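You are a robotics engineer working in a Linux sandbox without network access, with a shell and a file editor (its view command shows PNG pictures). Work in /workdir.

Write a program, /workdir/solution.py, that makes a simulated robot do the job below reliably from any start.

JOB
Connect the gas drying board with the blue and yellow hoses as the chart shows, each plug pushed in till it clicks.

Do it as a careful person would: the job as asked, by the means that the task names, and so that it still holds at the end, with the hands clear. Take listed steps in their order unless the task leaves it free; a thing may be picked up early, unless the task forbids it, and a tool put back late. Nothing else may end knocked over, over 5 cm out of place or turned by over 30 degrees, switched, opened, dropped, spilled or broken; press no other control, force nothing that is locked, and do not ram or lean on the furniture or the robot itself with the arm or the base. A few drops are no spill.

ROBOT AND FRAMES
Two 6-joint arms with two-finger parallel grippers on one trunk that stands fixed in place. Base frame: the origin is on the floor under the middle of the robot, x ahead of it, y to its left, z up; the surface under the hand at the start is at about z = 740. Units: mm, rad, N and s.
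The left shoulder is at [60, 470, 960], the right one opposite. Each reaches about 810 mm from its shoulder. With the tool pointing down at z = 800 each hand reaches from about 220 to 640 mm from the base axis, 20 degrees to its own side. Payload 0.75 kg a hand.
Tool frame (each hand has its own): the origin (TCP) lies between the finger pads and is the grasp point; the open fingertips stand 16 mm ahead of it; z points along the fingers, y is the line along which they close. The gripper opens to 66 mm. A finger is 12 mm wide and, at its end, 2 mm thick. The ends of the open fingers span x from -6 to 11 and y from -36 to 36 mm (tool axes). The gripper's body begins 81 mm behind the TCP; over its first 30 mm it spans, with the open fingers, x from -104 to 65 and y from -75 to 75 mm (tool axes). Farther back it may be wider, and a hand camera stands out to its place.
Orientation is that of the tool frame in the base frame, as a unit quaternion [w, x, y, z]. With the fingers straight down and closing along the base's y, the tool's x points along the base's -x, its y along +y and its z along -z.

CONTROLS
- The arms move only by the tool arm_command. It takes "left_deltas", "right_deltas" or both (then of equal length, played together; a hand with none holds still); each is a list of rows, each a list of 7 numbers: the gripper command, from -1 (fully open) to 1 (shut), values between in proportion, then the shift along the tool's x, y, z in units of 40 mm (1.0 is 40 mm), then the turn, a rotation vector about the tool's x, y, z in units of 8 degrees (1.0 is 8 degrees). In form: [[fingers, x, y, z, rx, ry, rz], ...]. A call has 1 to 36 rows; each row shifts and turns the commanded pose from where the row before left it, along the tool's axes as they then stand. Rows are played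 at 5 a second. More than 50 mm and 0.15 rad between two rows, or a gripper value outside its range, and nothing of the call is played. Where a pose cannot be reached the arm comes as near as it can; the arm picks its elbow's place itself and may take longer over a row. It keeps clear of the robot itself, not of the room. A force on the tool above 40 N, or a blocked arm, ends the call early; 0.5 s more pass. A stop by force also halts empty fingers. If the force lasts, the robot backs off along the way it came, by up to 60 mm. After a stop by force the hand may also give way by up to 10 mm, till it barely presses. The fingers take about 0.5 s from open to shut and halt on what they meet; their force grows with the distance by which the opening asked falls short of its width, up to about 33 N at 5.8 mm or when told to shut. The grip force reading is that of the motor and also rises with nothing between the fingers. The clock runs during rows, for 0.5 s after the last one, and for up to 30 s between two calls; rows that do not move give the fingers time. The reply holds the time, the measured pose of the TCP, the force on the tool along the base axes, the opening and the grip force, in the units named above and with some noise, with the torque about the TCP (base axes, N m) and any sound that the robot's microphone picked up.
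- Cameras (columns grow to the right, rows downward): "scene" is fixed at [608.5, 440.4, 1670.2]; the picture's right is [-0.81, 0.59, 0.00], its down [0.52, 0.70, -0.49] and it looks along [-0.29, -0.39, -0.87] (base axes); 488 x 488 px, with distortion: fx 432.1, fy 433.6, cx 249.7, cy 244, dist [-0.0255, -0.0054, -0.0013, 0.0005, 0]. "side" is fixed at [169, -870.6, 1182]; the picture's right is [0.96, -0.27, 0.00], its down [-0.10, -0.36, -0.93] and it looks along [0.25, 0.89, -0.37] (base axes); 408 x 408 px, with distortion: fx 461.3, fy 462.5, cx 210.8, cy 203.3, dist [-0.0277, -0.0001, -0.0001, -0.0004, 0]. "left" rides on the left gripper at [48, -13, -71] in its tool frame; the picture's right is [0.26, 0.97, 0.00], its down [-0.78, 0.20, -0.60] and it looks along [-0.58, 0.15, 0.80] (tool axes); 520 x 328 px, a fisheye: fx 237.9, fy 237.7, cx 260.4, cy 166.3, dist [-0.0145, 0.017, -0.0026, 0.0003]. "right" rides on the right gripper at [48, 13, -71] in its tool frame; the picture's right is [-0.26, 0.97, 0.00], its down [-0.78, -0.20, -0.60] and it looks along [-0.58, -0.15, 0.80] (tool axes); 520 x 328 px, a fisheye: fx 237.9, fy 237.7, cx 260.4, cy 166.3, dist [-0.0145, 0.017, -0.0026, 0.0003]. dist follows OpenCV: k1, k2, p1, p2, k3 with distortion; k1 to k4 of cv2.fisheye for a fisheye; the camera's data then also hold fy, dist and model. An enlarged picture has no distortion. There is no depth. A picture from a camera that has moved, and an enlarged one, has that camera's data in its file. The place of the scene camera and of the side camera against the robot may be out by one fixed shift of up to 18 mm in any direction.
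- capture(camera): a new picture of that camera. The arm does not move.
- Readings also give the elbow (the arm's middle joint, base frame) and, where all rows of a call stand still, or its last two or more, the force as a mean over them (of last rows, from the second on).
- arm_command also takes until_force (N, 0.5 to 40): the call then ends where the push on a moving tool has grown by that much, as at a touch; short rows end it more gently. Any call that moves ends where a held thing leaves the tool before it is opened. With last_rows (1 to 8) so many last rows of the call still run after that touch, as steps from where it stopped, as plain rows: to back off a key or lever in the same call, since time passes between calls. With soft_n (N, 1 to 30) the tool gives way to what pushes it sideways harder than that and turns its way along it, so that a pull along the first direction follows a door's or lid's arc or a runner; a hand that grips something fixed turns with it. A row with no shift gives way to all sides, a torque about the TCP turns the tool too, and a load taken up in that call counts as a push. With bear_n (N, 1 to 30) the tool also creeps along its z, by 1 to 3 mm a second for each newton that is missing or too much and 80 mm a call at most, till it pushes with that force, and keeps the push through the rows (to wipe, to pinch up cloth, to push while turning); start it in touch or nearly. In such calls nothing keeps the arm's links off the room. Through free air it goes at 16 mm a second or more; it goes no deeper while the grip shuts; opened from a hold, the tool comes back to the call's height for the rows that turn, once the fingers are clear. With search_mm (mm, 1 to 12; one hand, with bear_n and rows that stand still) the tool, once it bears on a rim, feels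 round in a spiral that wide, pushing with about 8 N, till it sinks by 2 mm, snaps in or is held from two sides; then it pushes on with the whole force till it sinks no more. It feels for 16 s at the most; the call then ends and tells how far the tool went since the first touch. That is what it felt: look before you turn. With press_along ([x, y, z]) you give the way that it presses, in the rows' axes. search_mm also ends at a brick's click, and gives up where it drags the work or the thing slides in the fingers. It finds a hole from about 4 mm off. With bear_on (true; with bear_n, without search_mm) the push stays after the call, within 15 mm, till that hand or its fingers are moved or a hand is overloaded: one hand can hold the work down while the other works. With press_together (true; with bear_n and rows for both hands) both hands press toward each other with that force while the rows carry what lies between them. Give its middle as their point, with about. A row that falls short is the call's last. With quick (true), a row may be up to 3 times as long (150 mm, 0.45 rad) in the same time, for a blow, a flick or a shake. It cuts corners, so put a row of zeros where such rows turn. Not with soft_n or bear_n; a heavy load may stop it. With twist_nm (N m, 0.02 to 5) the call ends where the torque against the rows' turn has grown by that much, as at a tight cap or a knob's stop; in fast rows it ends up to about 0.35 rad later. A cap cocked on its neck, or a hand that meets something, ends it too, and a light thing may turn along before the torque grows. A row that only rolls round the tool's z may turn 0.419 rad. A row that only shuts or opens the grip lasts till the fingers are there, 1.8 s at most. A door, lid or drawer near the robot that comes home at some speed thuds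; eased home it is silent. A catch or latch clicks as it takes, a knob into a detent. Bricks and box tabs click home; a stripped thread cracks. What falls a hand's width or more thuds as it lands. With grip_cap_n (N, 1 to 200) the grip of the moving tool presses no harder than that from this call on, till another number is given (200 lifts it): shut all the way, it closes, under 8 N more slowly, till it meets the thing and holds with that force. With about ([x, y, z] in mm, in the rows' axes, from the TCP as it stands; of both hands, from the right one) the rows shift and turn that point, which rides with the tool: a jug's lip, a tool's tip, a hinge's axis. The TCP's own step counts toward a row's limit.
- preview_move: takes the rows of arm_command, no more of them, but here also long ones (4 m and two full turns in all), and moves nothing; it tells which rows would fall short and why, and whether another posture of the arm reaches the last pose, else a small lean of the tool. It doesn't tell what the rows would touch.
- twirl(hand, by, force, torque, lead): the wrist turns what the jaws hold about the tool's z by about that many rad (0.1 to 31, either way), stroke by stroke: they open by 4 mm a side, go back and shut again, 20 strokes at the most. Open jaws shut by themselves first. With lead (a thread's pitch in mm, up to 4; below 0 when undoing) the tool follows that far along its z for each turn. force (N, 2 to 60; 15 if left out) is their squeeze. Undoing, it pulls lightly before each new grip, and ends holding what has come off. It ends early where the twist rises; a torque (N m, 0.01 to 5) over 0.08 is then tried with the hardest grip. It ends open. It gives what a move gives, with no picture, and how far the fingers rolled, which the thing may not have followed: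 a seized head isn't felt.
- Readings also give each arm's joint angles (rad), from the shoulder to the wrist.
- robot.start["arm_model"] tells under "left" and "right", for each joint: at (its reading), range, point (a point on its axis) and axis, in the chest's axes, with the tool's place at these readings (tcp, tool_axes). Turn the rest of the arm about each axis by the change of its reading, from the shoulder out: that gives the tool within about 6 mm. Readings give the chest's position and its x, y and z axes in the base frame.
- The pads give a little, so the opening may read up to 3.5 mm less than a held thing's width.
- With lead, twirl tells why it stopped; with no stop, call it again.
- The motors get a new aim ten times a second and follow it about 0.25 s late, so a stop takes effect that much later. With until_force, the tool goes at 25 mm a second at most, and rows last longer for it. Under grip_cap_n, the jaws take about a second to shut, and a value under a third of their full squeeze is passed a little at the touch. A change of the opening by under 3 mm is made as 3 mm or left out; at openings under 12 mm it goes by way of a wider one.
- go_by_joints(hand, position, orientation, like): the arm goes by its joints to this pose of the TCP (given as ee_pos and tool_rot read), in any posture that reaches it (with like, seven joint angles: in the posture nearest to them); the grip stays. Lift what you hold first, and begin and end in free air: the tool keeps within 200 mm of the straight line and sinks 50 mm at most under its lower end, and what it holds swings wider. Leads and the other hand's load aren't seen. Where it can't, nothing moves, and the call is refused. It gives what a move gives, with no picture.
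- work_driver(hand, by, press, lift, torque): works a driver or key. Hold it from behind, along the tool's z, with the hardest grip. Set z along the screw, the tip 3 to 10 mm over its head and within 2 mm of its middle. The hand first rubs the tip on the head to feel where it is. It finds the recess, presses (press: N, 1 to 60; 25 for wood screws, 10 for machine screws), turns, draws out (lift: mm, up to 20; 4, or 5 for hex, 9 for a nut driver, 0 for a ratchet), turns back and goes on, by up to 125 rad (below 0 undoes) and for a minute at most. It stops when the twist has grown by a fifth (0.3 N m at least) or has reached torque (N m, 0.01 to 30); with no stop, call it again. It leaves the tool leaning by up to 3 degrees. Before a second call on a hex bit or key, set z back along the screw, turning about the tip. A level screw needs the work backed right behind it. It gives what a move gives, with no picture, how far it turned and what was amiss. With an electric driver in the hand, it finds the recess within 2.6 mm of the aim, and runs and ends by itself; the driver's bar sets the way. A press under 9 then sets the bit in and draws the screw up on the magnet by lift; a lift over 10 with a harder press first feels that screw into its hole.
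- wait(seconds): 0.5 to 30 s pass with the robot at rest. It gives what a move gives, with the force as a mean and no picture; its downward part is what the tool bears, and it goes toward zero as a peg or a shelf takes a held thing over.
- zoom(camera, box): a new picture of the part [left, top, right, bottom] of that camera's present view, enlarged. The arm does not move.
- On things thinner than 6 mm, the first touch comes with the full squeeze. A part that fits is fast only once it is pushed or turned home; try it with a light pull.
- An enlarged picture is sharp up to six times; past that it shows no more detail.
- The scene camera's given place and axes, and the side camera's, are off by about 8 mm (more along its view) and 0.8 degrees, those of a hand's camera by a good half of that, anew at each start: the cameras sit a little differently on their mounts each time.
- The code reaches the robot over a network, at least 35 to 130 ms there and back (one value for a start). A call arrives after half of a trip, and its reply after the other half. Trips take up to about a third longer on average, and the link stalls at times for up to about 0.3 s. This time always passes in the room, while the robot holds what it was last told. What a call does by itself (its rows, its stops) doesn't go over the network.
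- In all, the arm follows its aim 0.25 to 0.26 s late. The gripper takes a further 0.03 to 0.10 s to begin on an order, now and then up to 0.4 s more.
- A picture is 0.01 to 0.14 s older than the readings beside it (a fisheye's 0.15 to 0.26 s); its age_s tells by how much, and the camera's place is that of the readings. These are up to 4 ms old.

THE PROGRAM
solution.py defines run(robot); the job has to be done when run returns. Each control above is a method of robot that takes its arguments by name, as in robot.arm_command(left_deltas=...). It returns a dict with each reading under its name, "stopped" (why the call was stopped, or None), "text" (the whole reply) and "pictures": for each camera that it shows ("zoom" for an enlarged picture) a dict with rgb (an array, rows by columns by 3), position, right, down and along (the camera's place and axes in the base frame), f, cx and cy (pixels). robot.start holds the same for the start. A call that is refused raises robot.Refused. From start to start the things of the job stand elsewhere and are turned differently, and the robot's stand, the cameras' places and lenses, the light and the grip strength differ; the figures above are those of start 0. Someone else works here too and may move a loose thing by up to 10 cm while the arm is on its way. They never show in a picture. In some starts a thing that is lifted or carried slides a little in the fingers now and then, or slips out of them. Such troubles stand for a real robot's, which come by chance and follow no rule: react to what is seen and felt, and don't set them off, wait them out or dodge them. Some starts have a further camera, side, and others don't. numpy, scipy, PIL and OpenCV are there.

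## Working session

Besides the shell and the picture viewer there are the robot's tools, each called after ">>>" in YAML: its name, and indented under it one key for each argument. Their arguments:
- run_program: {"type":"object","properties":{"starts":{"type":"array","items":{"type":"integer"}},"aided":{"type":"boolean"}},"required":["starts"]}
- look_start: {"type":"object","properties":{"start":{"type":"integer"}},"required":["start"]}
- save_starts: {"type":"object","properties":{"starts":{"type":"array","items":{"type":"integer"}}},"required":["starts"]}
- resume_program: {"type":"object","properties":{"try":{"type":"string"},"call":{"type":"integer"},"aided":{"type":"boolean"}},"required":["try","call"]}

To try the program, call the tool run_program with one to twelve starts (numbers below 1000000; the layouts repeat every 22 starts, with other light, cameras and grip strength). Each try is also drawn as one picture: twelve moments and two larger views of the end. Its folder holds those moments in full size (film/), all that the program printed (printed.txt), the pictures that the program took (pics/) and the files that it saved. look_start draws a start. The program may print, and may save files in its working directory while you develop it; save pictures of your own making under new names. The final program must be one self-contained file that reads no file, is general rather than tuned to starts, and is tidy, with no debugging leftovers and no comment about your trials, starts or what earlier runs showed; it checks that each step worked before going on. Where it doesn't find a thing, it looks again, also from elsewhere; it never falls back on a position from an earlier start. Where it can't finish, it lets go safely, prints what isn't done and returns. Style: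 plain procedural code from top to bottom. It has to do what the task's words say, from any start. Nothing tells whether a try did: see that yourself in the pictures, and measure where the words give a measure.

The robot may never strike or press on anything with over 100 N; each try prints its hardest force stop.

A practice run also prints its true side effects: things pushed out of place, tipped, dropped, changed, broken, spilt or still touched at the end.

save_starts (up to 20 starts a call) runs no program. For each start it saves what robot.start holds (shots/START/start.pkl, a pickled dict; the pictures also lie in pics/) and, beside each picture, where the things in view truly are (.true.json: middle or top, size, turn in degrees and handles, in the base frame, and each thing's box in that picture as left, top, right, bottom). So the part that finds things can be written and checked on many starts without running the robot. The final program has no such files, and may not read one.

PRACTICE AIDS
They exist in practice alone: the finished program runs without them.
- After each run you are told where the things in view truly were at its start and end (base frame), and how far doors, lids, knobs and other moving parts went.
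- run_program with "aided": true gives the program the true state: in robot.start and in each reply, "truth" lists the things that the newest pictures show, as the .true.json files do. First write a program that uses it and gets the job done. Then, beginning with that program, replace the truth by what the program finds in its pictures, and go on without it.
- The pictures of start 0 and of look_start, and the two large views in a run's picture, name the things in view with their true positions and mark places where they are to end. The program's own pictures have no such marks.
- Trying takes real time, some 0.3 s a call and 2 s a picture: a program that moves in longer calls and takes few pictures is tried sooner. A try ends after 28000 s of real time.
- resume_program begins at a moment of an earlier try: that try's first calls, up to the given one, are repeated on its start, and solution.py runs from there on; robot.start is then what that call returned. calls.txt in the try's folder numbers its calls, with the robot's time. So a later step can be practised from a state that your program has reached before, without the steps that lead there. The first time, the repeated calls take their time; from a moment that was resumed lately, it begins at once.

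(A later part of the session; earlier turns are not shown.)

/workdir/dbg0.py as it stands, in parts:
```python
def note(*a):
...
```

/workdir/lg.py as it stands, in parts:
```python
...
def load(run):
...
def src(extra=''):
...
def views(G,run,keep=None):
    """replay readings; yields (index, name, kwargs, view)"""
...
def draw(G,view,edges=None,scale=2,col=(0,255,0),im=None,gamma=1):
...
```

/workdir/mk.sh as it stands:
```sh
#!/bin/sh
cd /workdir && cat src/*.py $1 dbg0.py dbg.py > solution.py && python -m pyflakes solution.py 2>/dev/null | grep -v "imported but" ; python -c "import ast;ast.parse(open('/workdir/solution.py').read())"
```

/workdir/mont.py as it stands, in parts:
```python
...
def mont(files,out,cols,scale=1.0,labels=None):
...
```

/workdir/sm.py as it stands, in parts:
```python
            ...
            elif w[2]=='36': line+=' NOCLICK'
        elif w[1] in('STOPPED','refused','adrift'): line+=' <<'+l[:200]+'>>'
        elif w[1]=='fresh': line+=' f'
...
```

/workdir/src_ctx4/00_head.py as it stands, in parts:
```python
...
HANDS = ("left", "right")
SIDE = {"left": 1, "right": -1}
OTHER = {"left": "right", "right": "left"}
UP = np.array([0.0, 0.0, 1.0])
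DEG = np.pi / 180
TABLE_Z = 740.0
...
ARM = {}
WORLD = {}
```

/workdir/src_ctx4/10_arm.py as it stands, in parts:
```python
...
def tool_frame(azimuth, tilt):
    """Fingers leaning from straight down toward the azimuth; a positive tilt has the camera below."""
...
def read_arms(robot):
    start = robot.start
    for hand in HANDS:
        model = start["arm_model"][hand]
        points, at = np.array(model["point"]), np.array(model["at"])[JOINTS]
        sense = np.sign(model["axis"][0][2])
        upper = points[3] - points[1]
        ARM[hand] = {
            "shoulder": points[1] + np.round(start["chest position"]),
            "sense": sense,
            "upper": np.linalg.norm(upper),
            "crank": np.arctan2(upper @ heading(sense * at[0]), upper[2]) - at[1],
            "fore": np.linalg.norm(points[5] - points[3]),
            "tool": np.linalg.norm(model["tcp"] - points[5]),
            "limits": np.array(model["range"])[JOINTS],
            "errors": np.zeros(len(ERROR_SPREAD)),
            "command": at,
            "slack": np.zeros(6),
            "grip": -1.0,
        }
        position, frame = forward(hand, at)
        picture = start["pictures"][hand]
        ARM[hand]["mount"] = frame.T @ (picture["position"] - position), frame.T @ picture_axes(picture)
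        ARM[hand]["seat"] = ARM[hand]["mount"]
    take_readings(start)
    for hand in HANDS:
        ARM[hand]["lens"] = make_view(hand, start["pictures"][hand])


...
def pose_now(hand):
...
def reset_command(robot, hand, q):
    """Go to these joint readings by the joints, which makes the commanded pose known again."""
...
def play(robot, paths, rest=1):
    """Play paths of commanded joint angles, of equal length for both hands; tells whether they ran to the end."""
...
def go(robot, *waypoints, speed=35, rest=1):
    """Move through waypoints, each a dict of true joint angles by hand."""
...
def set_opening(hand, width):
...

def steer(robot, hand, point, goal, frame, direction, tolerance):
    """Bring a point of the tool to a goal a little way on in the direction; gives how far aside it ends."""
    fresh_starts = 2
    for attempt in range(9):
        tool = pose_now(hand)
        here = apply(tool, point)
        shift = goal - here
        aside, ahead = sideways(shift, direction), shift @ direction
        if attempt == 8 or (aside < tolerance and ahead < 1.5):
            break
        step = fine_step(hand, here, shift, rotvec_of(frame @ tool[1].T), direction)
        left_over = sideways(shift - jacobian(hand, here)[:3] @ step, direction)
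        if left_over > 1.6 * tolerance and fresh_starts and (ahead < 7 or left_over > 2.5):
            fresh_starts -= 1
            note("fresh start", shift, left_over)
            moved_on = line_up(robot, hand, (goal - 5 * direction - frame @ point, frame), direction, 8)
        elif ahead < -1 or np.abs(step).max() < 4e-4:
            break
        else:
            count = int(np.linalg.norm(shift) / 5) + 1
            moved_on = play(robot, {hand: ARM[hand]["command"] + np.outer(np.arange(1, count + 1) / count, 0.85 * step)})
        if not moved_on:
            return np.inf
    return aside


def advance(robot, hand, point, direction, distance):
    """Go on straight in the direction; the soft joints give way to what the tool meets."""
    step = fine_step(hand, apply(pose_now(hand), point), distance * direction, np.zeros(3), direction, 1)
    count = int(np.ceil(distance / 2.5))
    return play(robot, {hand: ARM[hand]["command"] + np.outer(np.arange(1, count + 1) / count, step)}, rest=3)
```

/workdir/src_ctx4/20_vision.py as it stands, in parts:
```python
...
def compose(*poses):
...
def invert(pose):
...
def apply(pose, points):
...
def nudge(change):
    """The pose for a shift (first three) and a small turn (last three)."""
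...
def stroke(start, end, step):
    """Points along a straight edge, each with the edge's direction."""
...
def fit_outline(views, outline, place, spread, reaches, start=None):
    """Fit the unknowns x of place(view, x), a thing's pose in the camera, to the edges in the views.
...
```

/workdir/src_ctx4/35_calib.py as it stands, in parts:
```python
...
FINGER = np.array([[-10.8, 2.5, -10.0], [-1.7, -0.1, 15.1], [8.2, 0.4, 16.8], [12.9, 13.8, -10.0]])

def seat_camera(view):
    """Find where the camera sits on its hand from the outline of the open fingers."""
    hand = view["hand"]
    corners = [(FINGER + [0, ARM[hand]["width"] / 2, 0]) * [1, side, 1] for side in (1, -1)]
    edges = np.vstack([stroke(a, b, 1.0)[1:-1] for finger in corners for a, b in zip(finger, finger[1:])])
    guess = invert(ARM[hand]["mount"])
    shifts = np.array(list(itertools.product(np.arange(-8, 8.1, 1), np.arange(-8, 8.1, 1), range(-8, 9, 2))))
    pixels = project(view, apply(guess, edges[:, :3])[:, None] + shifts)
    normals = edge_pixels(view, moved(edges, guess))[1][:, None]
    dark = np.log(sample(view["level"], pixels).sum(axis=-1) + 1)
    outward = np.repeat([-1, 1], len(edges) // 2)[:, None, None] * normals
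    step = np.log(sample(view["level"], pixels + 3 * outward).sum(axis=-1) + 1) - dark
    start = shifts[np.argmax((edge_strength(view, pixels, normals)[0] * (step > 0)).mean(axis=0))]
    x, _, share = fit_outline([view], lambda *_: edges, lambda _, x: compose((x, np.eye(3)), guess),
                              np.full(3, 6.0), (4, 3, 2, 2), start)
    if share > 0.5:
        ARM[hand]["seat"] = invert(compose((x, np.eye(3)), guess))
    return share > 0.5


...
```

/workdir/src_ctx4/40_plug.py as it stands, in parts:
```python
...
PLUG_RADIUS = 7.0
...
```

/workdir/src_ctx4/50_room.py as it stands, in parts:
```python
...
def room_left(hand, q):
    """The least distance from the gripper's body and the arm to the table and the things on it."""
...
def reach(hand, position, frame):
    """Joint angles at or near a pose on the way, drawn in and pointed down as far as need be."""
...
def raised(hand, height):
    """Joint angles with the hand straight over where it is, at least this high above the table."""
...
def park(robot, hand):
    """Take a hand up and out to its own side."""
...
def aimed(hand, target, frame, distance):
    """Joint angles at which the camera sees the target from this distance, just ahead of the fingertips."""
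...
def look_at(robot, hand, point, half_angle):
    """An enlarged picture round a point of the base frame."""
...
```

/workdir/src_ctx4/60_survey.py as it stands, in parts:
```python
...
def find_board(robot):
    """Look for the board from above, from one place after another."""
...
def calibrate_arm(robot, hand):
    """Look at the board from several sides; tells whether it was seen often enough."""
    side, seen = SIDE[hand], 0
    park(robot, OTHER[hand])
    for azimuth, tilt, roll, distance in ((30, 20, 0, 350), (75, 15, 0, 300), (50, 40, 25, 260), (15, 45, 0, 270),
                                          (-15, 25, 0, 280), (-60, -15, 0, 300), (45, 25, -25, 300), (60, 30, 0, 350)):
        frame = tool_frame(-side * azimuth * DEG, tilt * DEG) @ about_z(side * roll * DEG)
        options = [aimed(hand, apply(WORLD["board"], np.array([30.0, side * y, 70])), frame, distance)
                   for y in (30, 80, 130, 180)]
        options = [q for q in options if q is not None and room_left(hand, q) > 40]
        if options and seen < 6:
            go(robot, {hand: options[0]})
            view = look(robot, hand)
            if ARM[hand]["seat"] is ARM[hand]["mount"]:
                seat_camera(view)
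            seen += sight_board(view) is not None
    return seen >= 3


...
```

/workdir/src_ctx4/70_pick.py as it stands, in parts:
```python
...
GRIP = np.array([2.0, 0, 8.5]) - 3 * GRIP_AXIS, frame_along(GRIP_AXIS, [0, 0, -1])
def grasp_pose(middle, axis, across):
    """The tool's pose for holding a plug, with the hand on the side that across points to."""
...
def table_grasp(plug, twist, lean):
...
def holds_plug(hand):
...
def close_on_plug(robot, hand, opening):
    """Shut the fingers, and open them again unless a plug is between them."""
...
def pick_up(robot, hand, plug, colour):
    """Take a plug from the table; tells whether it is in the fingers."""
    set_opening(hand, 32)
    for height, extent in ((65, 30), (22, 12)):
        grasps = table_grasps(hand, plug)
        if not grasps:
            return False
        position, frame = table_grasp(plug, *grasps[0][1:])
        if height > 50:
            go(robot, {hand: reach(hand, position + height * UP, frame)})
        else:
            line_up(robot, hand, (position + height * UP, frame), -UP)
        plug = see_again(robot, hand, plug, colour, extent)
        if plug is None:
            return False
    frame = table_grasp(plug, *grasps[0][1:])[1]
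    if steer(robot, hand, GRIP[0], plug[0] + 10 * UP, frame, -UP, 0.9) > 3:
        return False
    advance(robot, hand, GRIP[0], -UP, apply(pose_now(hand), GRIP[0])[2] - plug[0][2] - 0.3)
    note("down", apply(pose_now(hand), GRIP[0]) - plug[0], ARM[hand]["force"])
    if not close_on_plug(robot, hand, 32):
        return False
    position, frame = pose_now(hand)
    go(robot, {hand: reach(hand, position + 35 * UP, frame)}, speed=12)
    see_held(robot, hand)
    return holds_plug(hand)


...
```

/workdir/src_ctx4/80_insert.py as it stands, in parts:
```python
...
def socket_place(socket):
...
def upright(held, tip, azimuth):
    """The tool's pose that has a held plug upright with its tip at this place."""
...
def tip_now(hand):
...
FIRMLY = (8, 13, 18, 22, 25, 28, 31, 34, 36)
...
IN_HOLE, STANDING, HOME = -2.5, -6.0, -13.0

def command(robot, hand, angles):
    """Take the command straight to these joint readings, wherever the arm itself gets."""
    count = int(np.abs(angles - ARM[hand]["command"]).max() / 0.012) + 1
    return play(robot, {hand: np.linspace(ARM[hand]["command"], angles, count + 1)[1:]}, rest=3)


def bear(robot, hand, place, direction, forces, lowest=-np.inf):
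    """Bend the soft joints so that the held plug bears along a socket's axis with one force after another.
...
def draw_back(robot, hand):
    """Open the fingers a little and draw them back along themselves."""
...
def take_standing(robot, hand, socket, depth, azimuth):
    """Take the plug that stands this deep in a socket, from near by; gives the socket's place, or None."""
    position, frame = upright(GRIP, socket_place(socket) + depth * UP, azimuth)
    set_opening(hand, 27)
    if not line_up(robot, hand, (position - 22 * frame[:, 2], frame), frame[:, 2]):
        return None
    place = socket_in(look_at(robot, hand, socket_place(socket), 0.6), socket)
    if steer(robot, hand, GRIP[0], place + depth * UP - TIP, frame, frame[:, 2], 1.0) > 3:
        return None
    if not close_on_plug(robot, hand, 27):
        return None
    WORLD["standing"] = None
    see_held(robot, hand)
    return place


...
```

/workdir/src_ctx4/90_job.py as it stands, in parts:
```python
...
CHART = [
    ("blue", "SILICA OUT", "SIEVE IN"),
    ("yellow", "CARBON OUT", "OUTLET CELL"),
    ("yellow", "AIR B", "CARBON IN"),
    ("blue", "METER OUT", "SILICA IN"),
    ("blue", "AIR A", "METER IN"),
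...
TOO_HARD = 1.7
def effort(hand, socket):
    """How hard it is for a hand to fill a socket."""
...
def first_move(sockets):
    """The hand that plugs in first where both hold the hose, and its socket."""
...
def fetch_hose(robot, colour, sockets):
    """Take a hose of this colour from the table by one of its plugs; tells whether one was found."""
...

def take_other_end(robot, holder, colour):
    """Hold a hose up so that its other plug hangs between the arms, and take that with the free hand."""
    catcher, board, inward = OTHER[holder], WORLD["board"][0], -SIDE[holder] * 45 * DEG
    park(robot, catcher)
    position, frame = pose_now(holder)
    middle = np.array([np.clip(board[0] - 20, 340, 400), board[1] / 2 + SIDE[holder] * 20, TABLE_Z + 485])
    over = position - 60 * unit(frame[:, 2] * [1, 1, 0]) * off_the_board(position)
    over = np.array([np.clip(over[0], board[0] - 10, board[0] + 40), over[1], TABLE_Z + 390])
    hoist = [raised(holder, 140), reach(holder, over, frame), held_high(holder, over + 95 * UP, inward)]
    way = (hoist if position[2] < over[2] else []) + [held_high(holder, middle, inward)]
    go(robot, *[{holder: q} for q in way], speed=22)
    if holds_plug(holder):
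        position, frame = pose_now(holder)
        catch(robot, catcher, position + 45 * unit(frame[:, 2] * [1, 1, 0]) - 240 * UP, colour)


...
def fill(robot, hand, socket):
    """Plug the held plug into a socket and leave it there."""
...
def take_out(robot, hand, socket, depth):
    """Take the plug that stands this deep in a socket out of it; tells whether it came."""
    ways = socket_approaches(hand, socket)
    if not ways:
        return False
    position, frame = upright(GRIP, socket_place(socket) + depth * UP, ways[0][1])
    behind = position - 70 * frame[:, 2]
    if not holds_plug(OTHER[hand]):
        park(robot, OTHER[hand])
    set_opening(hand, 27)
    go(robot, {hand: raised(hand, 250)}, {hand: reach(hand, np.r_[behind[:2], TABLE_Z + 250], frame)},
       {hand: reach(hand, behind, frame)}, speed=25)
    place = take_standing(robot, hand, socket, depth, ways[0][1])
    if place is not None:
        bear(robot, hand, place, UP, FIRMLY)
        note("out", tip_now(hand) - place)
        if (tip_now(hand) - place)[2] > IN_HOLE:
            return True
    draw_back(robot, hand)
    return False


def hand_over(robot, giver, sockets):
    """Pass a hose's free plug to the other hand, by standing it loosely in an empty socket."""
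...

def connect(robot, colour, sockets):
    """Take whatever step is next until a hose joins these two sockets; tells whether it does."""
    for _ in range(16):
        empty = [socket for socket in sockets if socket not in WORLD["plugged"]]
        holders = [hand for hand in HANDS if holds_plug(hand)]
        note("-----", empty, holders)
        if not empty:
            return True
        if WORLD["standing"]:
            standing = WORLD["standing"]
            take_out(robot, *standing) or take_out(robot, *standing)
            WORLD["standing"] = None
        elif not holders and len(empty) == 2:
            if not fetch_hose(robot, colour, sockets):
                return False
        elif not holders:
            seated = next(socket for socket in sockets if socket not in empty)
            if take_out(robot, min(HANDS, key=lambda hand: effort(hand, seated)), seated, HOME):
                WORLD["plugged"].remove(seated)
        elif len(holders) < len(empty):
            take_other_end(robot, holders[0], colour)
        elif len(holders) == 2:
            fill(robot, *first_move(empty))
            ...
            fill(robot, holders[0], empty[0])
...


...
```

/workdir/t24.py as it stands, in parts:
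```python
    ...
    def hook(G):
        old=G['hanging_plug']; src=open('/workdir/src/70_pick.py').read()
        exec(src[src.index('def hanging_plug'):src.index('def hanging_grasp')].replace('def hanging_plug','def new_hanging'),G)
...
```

View /workdir/v/a.png

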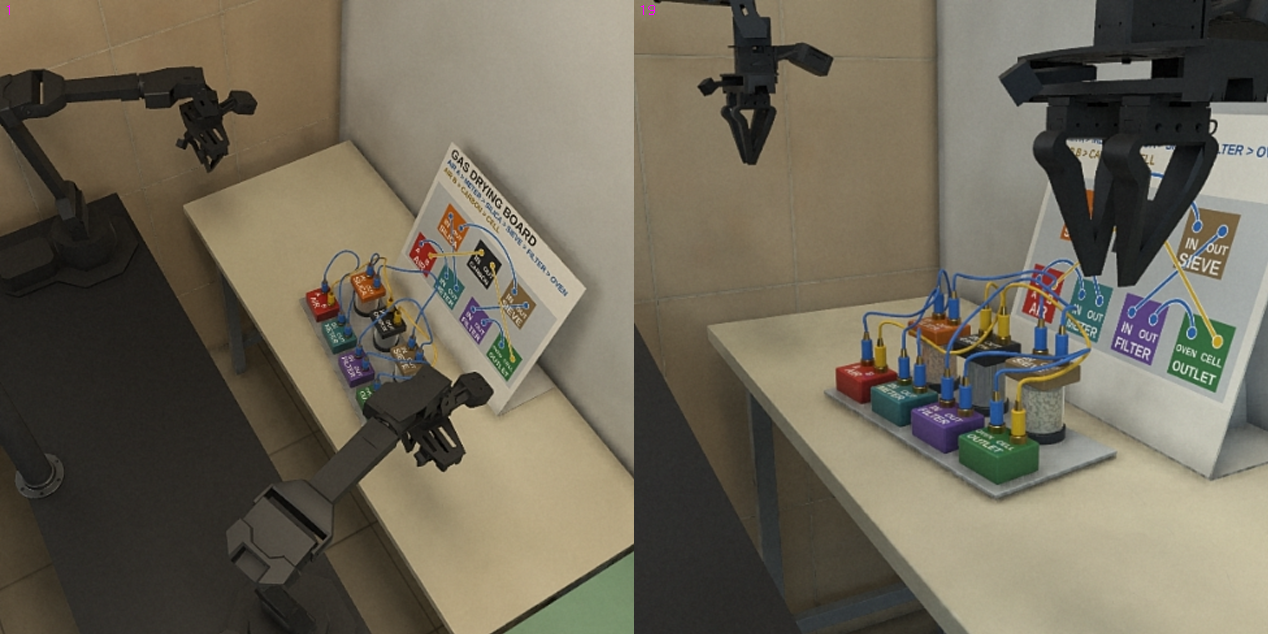

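```bash
cd /workdir && python - <<'E'
import re
def sub(f,a,b,n=1):
    s=open(f).read(); assert s.count(a)>=1,(f,a); open(f,'w').write(s.replace(a,b) if n==0 else s.replace(a,b,n))
# camera seat: median over the pictures
sub('src/10_arm.py','''        ARM[hand]["seat"] = ARM[hand]["mount"]
''','''        ARM[hand]["seat"] = ARM[hand]["mount"]
''')
sub('src/10_arm.py','''            "grip": -1.0,
''','''            "grip": -1.0,
            "seatings": [],
''')
sub('src/35_calib.py','''    """Find where the camera sits on its hand from the outline of the open fingers."""''','''    """Learn where the camera sits on its hand from the outline of the open fingers."""''')
sub('src/35_calib.py','''itertools.product(np.arange(-8, 8.1, 1), np.arange(-8, 8.1, 1), range(-8, 9, 2))''','''itertools.product(range(-11, 12), range(-11, 12), range(-10, 11, 2))''')
sub('src/35_calib.py','''        ARM[hand]["seat"] = invert(compose((x, np.eye(3)), guess))
    return share > 0.5
''','''        ARM[hand]["seatings"].append(x)
        ARM[hand]["seat"] = invert(compose((np.median(ARM[hand]["seatings"], axis=0), np.eye(3)), guess))
    note("seat", hand, x, share)
''')
sub('src/60_survey.py','''            if ARM[hand]["seat"] is ARM[hand]["mount"]:
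                seat_camera(view)
''','''            seat_camera(view)
''')
# steer: guard and row sizes
sub('src/10_arm.py','''            count = int(np.linalg.norm(shift) / 5) + 1
            moved_on = play(robot, {hand: ARM[hand]["command"] + np.outer(np.arange(1, count + 1) / count, 0.85 * step)})
        if not moved_on:
            return np.inf
''','''            moved_on = step_on(robot, hand, 0.85 * step, np.linalg.norm(shift) / 5)
        if not moved_on or ARM[hand]["force"] @ direction < -BLOCKED:
            note("blocked", ARM[hand]["force"])
            return np.inf
''')
sub('src/10_arm.py','''def steer(robot''','''def step_on(robot, hand, step, rows, rest=1):
    """Add a step to the commanded joint angles, in more than so many rows."""
    count = int(max(rows, np.abs(step).max() / 0.04)) + 1
    return play(robot, {hand: ARM[hand]["command"] + np.outer(np.arange(1, count + 1) / count, step)}, rest)


# A force against the tool's way that is more than the joints' friction.
BLOCKED = 19.0


def steer(robot''')
sub('src/10_arm.py','''    count = int(np.ceil(distance / 2.5))
    return play(robot, {hand: ARM[hand]["command"] + np.outer(np.arange(1, count + 1) / count, step)}, rest=3)
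''','''    return step_on(robot, hand, step, distance / 2.5, rest=3)
''')
sub('src/80_insert.py','''def command(robot, hand, angles):
    """Take the command straight to these joint readings, wherever the arm itself gets."""
    count = int(np.abs(angles - ARM[hand]["command"]).max() / 0.012) + 1
    return play(robot, {hand: np.linspace(ARM[hand]["command"], angles, count + 1)[1:]}, rest=3)
''','''def command(robot, hand, angles):
    """Take the command straight to these joint readings, wherever the arm itself gets."""
    step = angles - ARM[hand]["command"]
    return step_on(robot, hand, step, np.abs(step).max() / 0.012, rest=3)
''')
# narrow fingers at the pick
sub('src/70_pick.py','''        position, frame = table_grasp(plug, *grasps[0][1:])
''','''        _, twist, lean = grasps[0]
        position, frame = table_grasp(plug, twist, lean)
''')
sub('src/70_pick.py','''    frame = table_grasp(plug, *grasps[0][1:])[1]
    if steer(robot, hand, GRIP[0], plug[0] + 10 * UP, frame, -UP, 0.9) > 3:
''','''    set_opening(hand, 22 + 22 * abs(np.sin(twist)))
    if steer(robot, hand, GRIP[0], plug[0] + 10 * UP, table_grasp(plug, twist, lean)[1], -UP, 0.9) > 3:
''')
sub('src/70_pick.py','''    if not close_on_plug(robot, hand, 32):''','''    if not close_on_plug(robot, hand, 27):''')
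s=open('src/90_job.py').read()
s=s.replace('''def take_other_end(robot, holder, colour):
    """Hold a hose up so that its other plug hangs between the arms, and take that with the free hand."""
    catcher, board, inward = OTHER[holder], WORLD["board"][0], -SIDE[holder] * 45 * DEG
''','''def take_other_end(robot, holder, colour, slant):
    """Hold a hose up so that its other plug hangs between the arms, and take that with the free hand."""
    catcher, board, inward = OTHER[holder], WORLD["board"][0], -SIDE[holder] * slant
''')
s=s[:s.index('def connect(')]+'''def lay_down(robot, hand):
    """Lay the hose that hangs from this hand on the table beside the board."""
    outward = WORLD["board"][1][:, 1] * SIDE[hand]
    middle = apply(WORLD["board"], np.array([0, SIDE[hand] * 260, PLUG_RADIUS + 12]))
    position, frame = grasp_pose(middle, outward, UP)
    over = [position + 120 * outward + height * UP for height in (400, 280)]
    go(robot, {hand: raised(hand, 420)}, *[{hand: reach(hand, place, frame)} for place in over + [position]], speed=22)


def let_go(robot, anchored):
    """Empty the hands: a hose that is plugged in at one end is left hanging, a loose one is laid on the table."""
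    holders = sorted((hand for hand in HANDS if holds_plug(hand)), key=lambda hand: pose_now(hand)[0][2])
    for hand in holders:
        if not anchored and hand == holders[-1]:
            lay_down(robot, hand)
        draw_back(robot, hand)
        park(robot, hand)


def connect(robot, colour, sockets):
    """Take whatever step is next until a hose joins these two sockets, or nothing more helps."""
    slants = itertools.cycle(np.array([45, 25, 65]) * DEG)
    for _ in range(24):
        empty = [socket for socket in sockets if socket not in WORLD["plugged"]]
        holders = [hand for hand in HANDS if holds_plug(hand)]
        note("-----", empty, holders)
        if not empty:
            break
        if WORLD["standing"]:
            take_out(robot, *WORLD["standing"])
            WORLD["standing"] = None
        elif not holders and len(empty) == 2:
            if not fetch_hose(robot, colour, sockets):
                break
        elif not holders:
            seated = next(socket for socket in sockets if socket not in empty)
            if take_out(robot, min(HANDS, key=lambda hand: effort(hand, seated)), seated, HOME):
                WORLD["plugged"].remove(seated)
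        elif len(holders) < len(empty):
            take_other_end(robot, holders[0], colour, next(slants))
        elif len(holders) == 2:
            fill(robot, *first_move(empty))
        elif effort(holders[0], empty[0]) <= TOO_HARD:
            fill(robot, holders[0], empty[0])
        else:
            hand_over(robot, holders[0], sockets)
    let_go(robot, any(socket in WORLD["plugged"] for socket in sockets))


def undone():
    """The chart's hoses that are not yet in at both ends."""
    return [(colour, sockets) for colour, *sockets in CHART if not set(sockets) <= set(WORLD["plugged"])]


def inspect(robot):
    for hand in HANDS:
        side = SIDE[hand]
        for slant, tilt, across in ((10, 40, 80), (45, 35, 40)):
            target = apply(WORLD["board"], np.array([40.0, side * across, 90]))
            q = aimed(hand, target, tool_frame(WORLD["place"][2] - side * slant * DEG, tilt * DEG), 300)
            note("inspect", hand, q is not None and room_left(hand, q))
            if q is not None and room_left(hand, q) > 40:
                go(robot, {hand: q})
                look_at(robot, hand, target, 0.6)
        park(robot, hand)


def run(robot):
    WORLD.update(sightings=[], plugged=[], missed=[], standing=None, clicks=0)
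    read_arms(robot)
    for hand in HANDS:
        reset_command(robot, hand, ARM[hand]["read"])
    if not find_board(robot) or not all(calibrate_arm(robot, hand) for hand in HANDS):
        print("Not done: the board was not found, so no hose is connected.")
        return
    for _ in range(2):
        for colour, sockets in undone():
            note("=====", colour, sockets)
            connect(robot, colour, sockets)
            snap(robot)
    for hand in HANDS:
        park(robot, hand)
    inspect(robot)
    for colour, sockets in undone():
        print(f"Not done: the {colour} hose from {sockets[0]} to {sockets[1]}.")
'''
s=s.replace('''    position, frame = upright(GRIP, socket_place(socket) + depth * UP, ways[0][1])
    behind = position - 70 * frame[:, 2]
    if not holds_plug(OTHER[hand]):
        park(robot, OTHER[hand])
    set_opening(hand, 27)
    go(robot, {hand: raised(hand, 250)}, {hand: reach(hand, np.r_[behind[:2], TABLE_Z + 250], frame)},
       {hand: reach(hand, behind, frame)}, speed=25)
    place = take_standing(robot, hand, socket, depth, ways[0][1])
    if place is not None:
        bear(robot, hand, place, UP, FIRMLY)
        note("out", tip_now(hand) - place)
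        if (tip_now(hand) - place)[2] > IN_HOLE:
            return True
    draw_back(robot, hand)
    return False
''','''    position, frame = upright(GRIP, socket_place(socket) + depth * UP, ways[0][1])
    behind = position - 70 * frame[:, 2]
    if not holds_plug(OTHER[hand]):
        park(robot, OTHER[hand])
    set_opening(hand, 27)
    go(robot, {hand: raised(hand, 250)}, {hand: reach(hand, np.r_[behind[:2], TABLE_Z + 250], frame)},
       {hand: reach(hand, behind, frame)}, speed=25)
    for _ in range(3):
        place = take_standing(robot, hand, socket, depth, ways[0][1])
        if place is not None:
            bear(robot, hand, place, UP, FIRMLY)
            note("out", tip_now(hand) - place)
            if (tip_now(hand) - place)[2] > IN_HOLE:
                return True
        draw_back(robot, hand)
    return False
''')
open('src/90_job.py','w').write(s)
E
cat > e13.py <<'E'

def snap(robot,cams=('scene',)):
    for c in cams:
        if c in robot.start['pictures']: robot.capture(camera=c)
E
sed -i "s/elif w\[1\] in('STOPPED','refused','adrift')/elif w[1] in('STOPPED','refused','adrift','blocked')/" sm.py
./mk.sh e13.py && python - <<'E'
import lg,numpy as np
np.set_printoptions(suppress=True,precision=1,linewidth=200)
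G=lg.src(); G['note']=lambda *a:print(*a)
V=lg.views(G,'026_start1',keep=range(0,31))
for v in V: G['ARM'][v['hand']]['width']=v['width']; G['seat_camera'](v)
import pickle
B=pickle.load(open('v/boards.pkl','rb')); print(B if not isinstance(B,dict) else list(B.items())[:3])
E
```

```text
seat left [ 0.  -2.8 -9.4] 0.8333333333333334
seat left [-0.  -2.7 -9.5] 0.8666666666666667
seat left [ 0.  -2.8 -9.4] 0.8916666666666667
seat left [ 0.  -2.9 -9.3] 0.8833333333333333
seat left [-0.  -2.9 -9.3] 0.9166666666666666
seat left [-0.  -2.7 -9.7] 0.925
seat left [-0.  -2.8 -9.4] 0.9083333333333333
seat right [ 5.   3.1 -4.5] 0.7916666666666666
seat right [2.9 0.3 4.9] 0.6916666666666667
seat right [3.  0.3 4.8] 0.7083333333333334
seat right [3.  0.3 5. ] 0.675
seat right [3.  0.4 4.7] 0.7
seat right [3.  0.3 4.8] 0.7
[(0, array([416.5, -25.5,  -0.1])), (1, array([446.5,   6. ,  -0.1])), (2, array([436.,  30.,  -0.]))]
```

```bash
cd /workdir && cat > t28.py <<'E'
import lg,sys,numpy as np,cv2
from mont import mont
np.set_printoptions(suppress=True,precision=1,linewidth=200)
ims=[];lab=[]
for run in sys.argv[1:]:
    G=lg.src(); V=lg.views(G,run,keep=range(0,31)); G['note']=lambda *a:print(*a)
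    for hand in('right',):
        for v in [v for v in V if v['hand']==hand][:2]:
            G['ARM'][hand]['seatings']=[]; G['ARM'][hand]['width']=v['width']
            G['seat_camera'](v)
            corners = [(G['FINGER'] + [0, v["width"] / 2, 0]) * [1, side, 1] for side in (1, -1)]
            edges = np.vstack([G['stroke'](a, b, 1.0)[1:-1] for finger in corners for a, b in zip(finger, finger[1:])])
            ims.append(lg.draw(G,v,G['moved'](edges,G['invert'](G['ARM'][hand]['seat'])),gamma=0.6)[200:]); lab.append(hand+str(v['i']))
mont(ims,'v/a.png',2,0.7,lab)
E
python t28.py 026_start1 026_start2
```

```text
seat right [ 5.   3.1 -4.5] 0.7916666666666666
seat right [2.9 0.3 4.9] 0.6916666666666667
seat right [-0.5  3.  -0.5] 0.9333333333333333
seat right [-0.4  2.9 -0.4] 0.975
```

View /workdir/v/a.png

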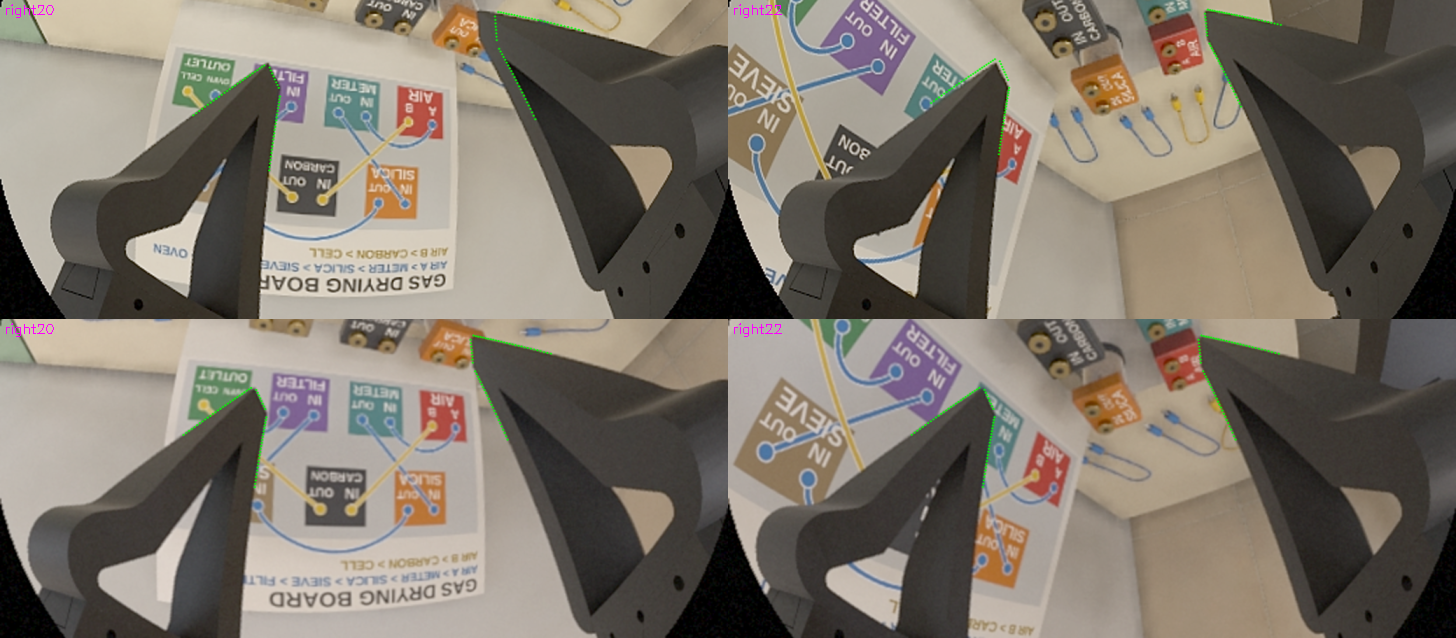

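```bash
cd /workdir && cat > t30.py <<'E'
import lg,sys,numpy as np,cv2,itertools
np.set_printoptions(suppress=True,precision=1,linewidth=200)
for run in sys.argv[1:]:
    G=lg.src(); V=lg.views(G,run,keep=range(0,31)); globals().update({k:G[k] for k in 'compose nudge invert fit_outline stroke FINGER ARM'.split()})
    for hand in('left','right'):
        ARM[hand]['seatings']=[]; vs=[v for v in V if v['hand']==hand]
        for v in vs: ARM[hand]['width']=v['width']; G['seat_camera'](v)
        x0=np.median(ARM[hand]['seatings'],axis=0); out=[]
        for v in vs[1:4]:
            corners = [(FINGER + [0, v["width"] / 2, 0]) * [1, side, 1] for side in (1, -1)]
            edges = np.vstack([stroke(a, b, 1.0)[1:-1] for finger in corners for a, b in zip(finger, finger[1:])])
            guess = invert(ARM[hand]["mount"])
            x,_,share=fit_outline([v],lambda *_:edges,lambda _,x:compose(nudge(x),guess),np.r_[6,6,6,.012,.012,.012],(5,4,3,2,2),np.r_[x0,0,0,0])
            tcp=compose(nudge(x),guess)[0]-guess[0]
            out.append(f'{tcp} {x[3:]*57.3} {share:.2f}')
        print(run,hand,x0,'|',' | '.join(out))
E
python t30.py 026_start1 026_start2 026_start7 026_start17 026_start19 026_start20
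```

```text
026_start1 left [-0.  -2.8 -9.4] | [-0.1 -2.8 -9.5] [-0.1 -0.  -0.4] 0.96 | [-0.  -2.8 -9.5] [-0.1 -0.  -0.3] 0.93 | [-0.1 -2.9 -9.4] [-0.  -0.1 -0.3] 0.92
026_start1 right [3.  0.3 4.8] | [2.8 1.1 4. ] [-0.2  0.1 -0.8] 0.98 | [2.8 1.1 4. ] [-0.2  0.1 -0.8] 0.98 | [2.8 1.1 4.1] [-0.2  0.1 -0.7] 0.95
026_start2 left [ 1.5 -6.1 -2.5] | [ 1.5 -6.1 -2.6] [-0.1 -0.1  0. ] 0.92 | [ 1.5 -6.1 -2.7] [-0.  -0.1 -0. ] 0.96 | [ 1.6 -6.1 -2.5] [-0.  -0.1  0. ] 0.88
026_start2 right [-0.4  2.9 -0.5] | [-0.4  2.9 -0.4] [-0.2 -0.   0. ] 0.97 | [-0.4  2.9 -0.5] [-0.2 -0.   0.1] 0.97 | [-0.4  2.9 -0.5] [-0.2 -0.1  0.1] 0.93
026_start7 left [-5.7  1.7 -5.7] | [-5.5  2.  -6.1] [-0.1 -0.2  0.4] 0.93 | [-5.5  2.  -6.1] [-0.1 -0.2  0.4] 0.98 | [-5.5  2.  -6.2] [-0.1 -0.2  0.5] 0.99
026_start7 right [ 1.3  4.2 -3.5] | [ 1.3  4.2 -3.5] [0.  0.  0.2] 0.95 | [ 1.3  4.2 -3.5] [-0.   0.   0.1] 0.98 | [ 1.3  4.2 -3.5] [0.  0.  0.2] 0.98
026_start17 left [ 0.4 -1.3  1.3] | [ 0.3 -1.2  1.3] [ 0.2  0.  -0.3] 0.95 | [ 0.3 -1.2  1.3] [ 0.1  0.1 -0.3] 0.93 | [ 0.3 -1.2  1.4] [ 0.1  0.1 -0.3] 0.94
026_start17 right [-1.4 -2.4  3.7] | [-1.4 -2.4  3.7] [ 0.1 -0.   0. ] 0.98 | [-1.4 -2.4  3.7] [ 0.1 -0.   0. ] 0.99 | [-1.4 -2.4  3.7] [-0.  -0.   0.1] 0.97
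026_start19 left [-0.3 -5.8 -6.2] | [-0.2 -5.7 -6.3] [-0.1 -0.2  0.1] 0.93 | [-0.2 -5.7 -6.4] [-0.1 -0.2  0.1] 0.97 | [-0.2 -5.8 -6.2] [-0.  -0.1  0.1] 0.92
026_start19 right [ 0.8  0.8 -1.4] | [ 0.9  0.8 -1.3] [-0.1  0.1  0.2] 0.87 | [ 0.9  0.7 -1.3] [-0.1  0.   0.2] 0.96 | [ 0.9  0.7 -1.3] [-0.1  0.1  0.2] 0.94
026_start20 left [ 1.9 -7.2 -3.5] | [ 1.8 -7.6 -3.3] [ 0.1  0.2 -0.4] 0.93 | [ 1.8 -7.5 -3.3] [ 0.1  0.2 -0.4] 0.96 | [ 1.8 -7.6 -3.2] [ 0.1  0.1 -0.4] 0.96
026_start20 right [-3.5 -3.6  4.4] | [-3.5 -3.6  4.4] [-0.  -0.  -0.2] 0.91 | [-3.5 -3.6  4.3] [ 0.  -0.  -0.2] 0.97 | [-3.5 -3.6  4.4] [-0.  -0.  -0.2] 0.94
```

```bash
cd /workdir && python - <<'E'
f='src/35_calib.py'; s=open(f).read()
a=s.index('    x, _, share = fit_outline([view], lambda *_: edges'); b=s.index('    note("seat"')
s=s[:a]+'''    x, _, share = fit_outline([view], lambda *_: edges, lambda _, x: compose(nudge(x), guess),
                              np.repeat([6.0, 0.012], 3), (5, 4, 3, 2, 2), np.r_[start, 0, 0, 0])
    if share > 0.6:
        ARM[hand]["seatings"].append(x)
        ARM[hand]["seat"] = invert(compose(nudge(np.median(ARM[hand]["seatings"], axis=0)), guess))
'''+s[b:]
open(f,'w').write(s)
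E
./mk.sh e13.py && python - <<'E'
import lg,numpy as np
np.set_printoptions(suppress=True,precision=3,linewidth=200)
G=lg.src(); G['note']=lambda *a:print(*a)
V=lg.views(G,'026_start1',keep=range(0,31))
for v in V[6:]: G['ARM'][v['hand']]['width']=v['width']; G['seat_camera'](v)
import pickle
B=pickle.load(open('v/boards.pkl','rb'))
for k,p in B[:22]:
    G['WORLD']['place']=p; G['WORLD']['board']=G['board_at'](p); G['WORLD']['plugged']=list(G['SOCKETS']); o=[]
    for hand in G['HANDS']:
        side=G['SIDE'][hand]
        for slant, tilt, across in ((10, 40, 80), (45, 35, 40)):
            target = G['apply'](G['WORLD']["board"], np.array([40.0, side * across, 90]))
            q = G['aimed'](hand, target, G['tool_frame'](p[2] - side * slant/57.3, tilt/57.3), 300)
            o.append(None if q is None else round(G['room_left'](hand,q)))
    print(k,p,o)
E
```

```text
seat left [-0.018 -2.892 -9.456 -0.    -0.001 -0.006] 0.9583333333333334
seat right [ 5.347  3.031 -4.45  -0.    -0.002  0.008] 0.8416666666666667
seat right [ 2.658  0.839  3.975 -0.003  0.002 -0.013] 0.9833333333333333
seat right [ 2.661  0.845  4.042 -0.003  0.002 -0.013] 0.9833333333333333
seat right [ 2.665  0.822  4.066 -0.003  0.002 -0.013] 0.95
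seat right [ 2.64   0.88   3.943 -0.003  0.002 -0.014] 1.0
seat right [ 2.671  0.87   3.996 -0.003  0.002 -0.014] 0.9916666666666667Traceback (most recent call last):
  File "<stdin>", line 8, in <module>
KeyError: slice(None, 22, None)
```

```bash
cd /workdir && python - <<'E'
import lg,numpy as np
np.set_printoptions(suppress=True,precision=2,linewidth=200)
G=lg.src(); V=lg.views(G,'026_start1',keep=[])
import pickle
B=pickle.load(open('v/boards.pkl','rb'))
for k in range(22):
    p=B[k]
    G['WORLD']['place']=p; G['WORLD']['board']=G['board_at'](p); G['WORLD']['plugged']=list(G['SOCKETS']); o=[]
    for hand in G['HANDS']:
        side=G['SIDE'][hand]
        for slant, tilt, across in ((10, 40, 80), (45, 35, 40)):
            target = G['apply'](G['WORLD']["board"], np.array([40.0, side * across, 90]))
            q = G['aimed'](hand, target, G['tool_frame'](p[2] - side * slant/57.3, tilt/57.3), 300)
            o.append(None if q is None else round(G['room_left'](hand,q)))
    print(k,p,o)
E
```

```text
0 [416.5  -25.5   -0.05] [184, 184, 184, 184]
1 [446.5    6.    -0.14] [184, 184, 184, 184]
2 [436.    30.    -0.02] [184, 184, 184, 184]
3 [439.  -22.5   0. ] [184, 184, 184, 184]
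4 [394.    -4.5    0.03] [184, 184, 184, 184]
5 [461.5   31.5    0.07] [184, 184, 184, 184]
6 [416.5   42.    -0.02] [184, 184, 184, 184]
7 [389.5  148.5   -0.07] [184, 184, 184, 184]
8 [404.5  108.    -0.05] [184, 184, 184, 184]
9 [353.5   10.5    0.03] [184, 184, 184, 184]
10 [364.    -6.     0.02] [184, 184, 184, 184]
11 [449.5   6.    0. ] [184, 184, 184, 184]
12 [428.5 -27.    0. ] [184, 184, 184, 184]
13 [403.   129.     0.07] [184, 184, 184, 184]
14 [424.   -21.    -0.12] [184, 184, 184, 184]
15 [473.5  -13.5    0.12] [184, 184, 184, 184]
16 [380.5   -3.     0.07] [184, 184, 184, 184]
17 [434.5   79.5   -0.31] [184, 184, 184, 184]
18 [358.   -10.5    0.12] [184, 184, 184, 184]
19 [463.    93.     0.21] [184, 184, 184, 184]
20 [406.    34.5    0.17] [184, 184, 184, 184]
21 [436.  142.5   0.1] [184, 184, 184, 184]
```

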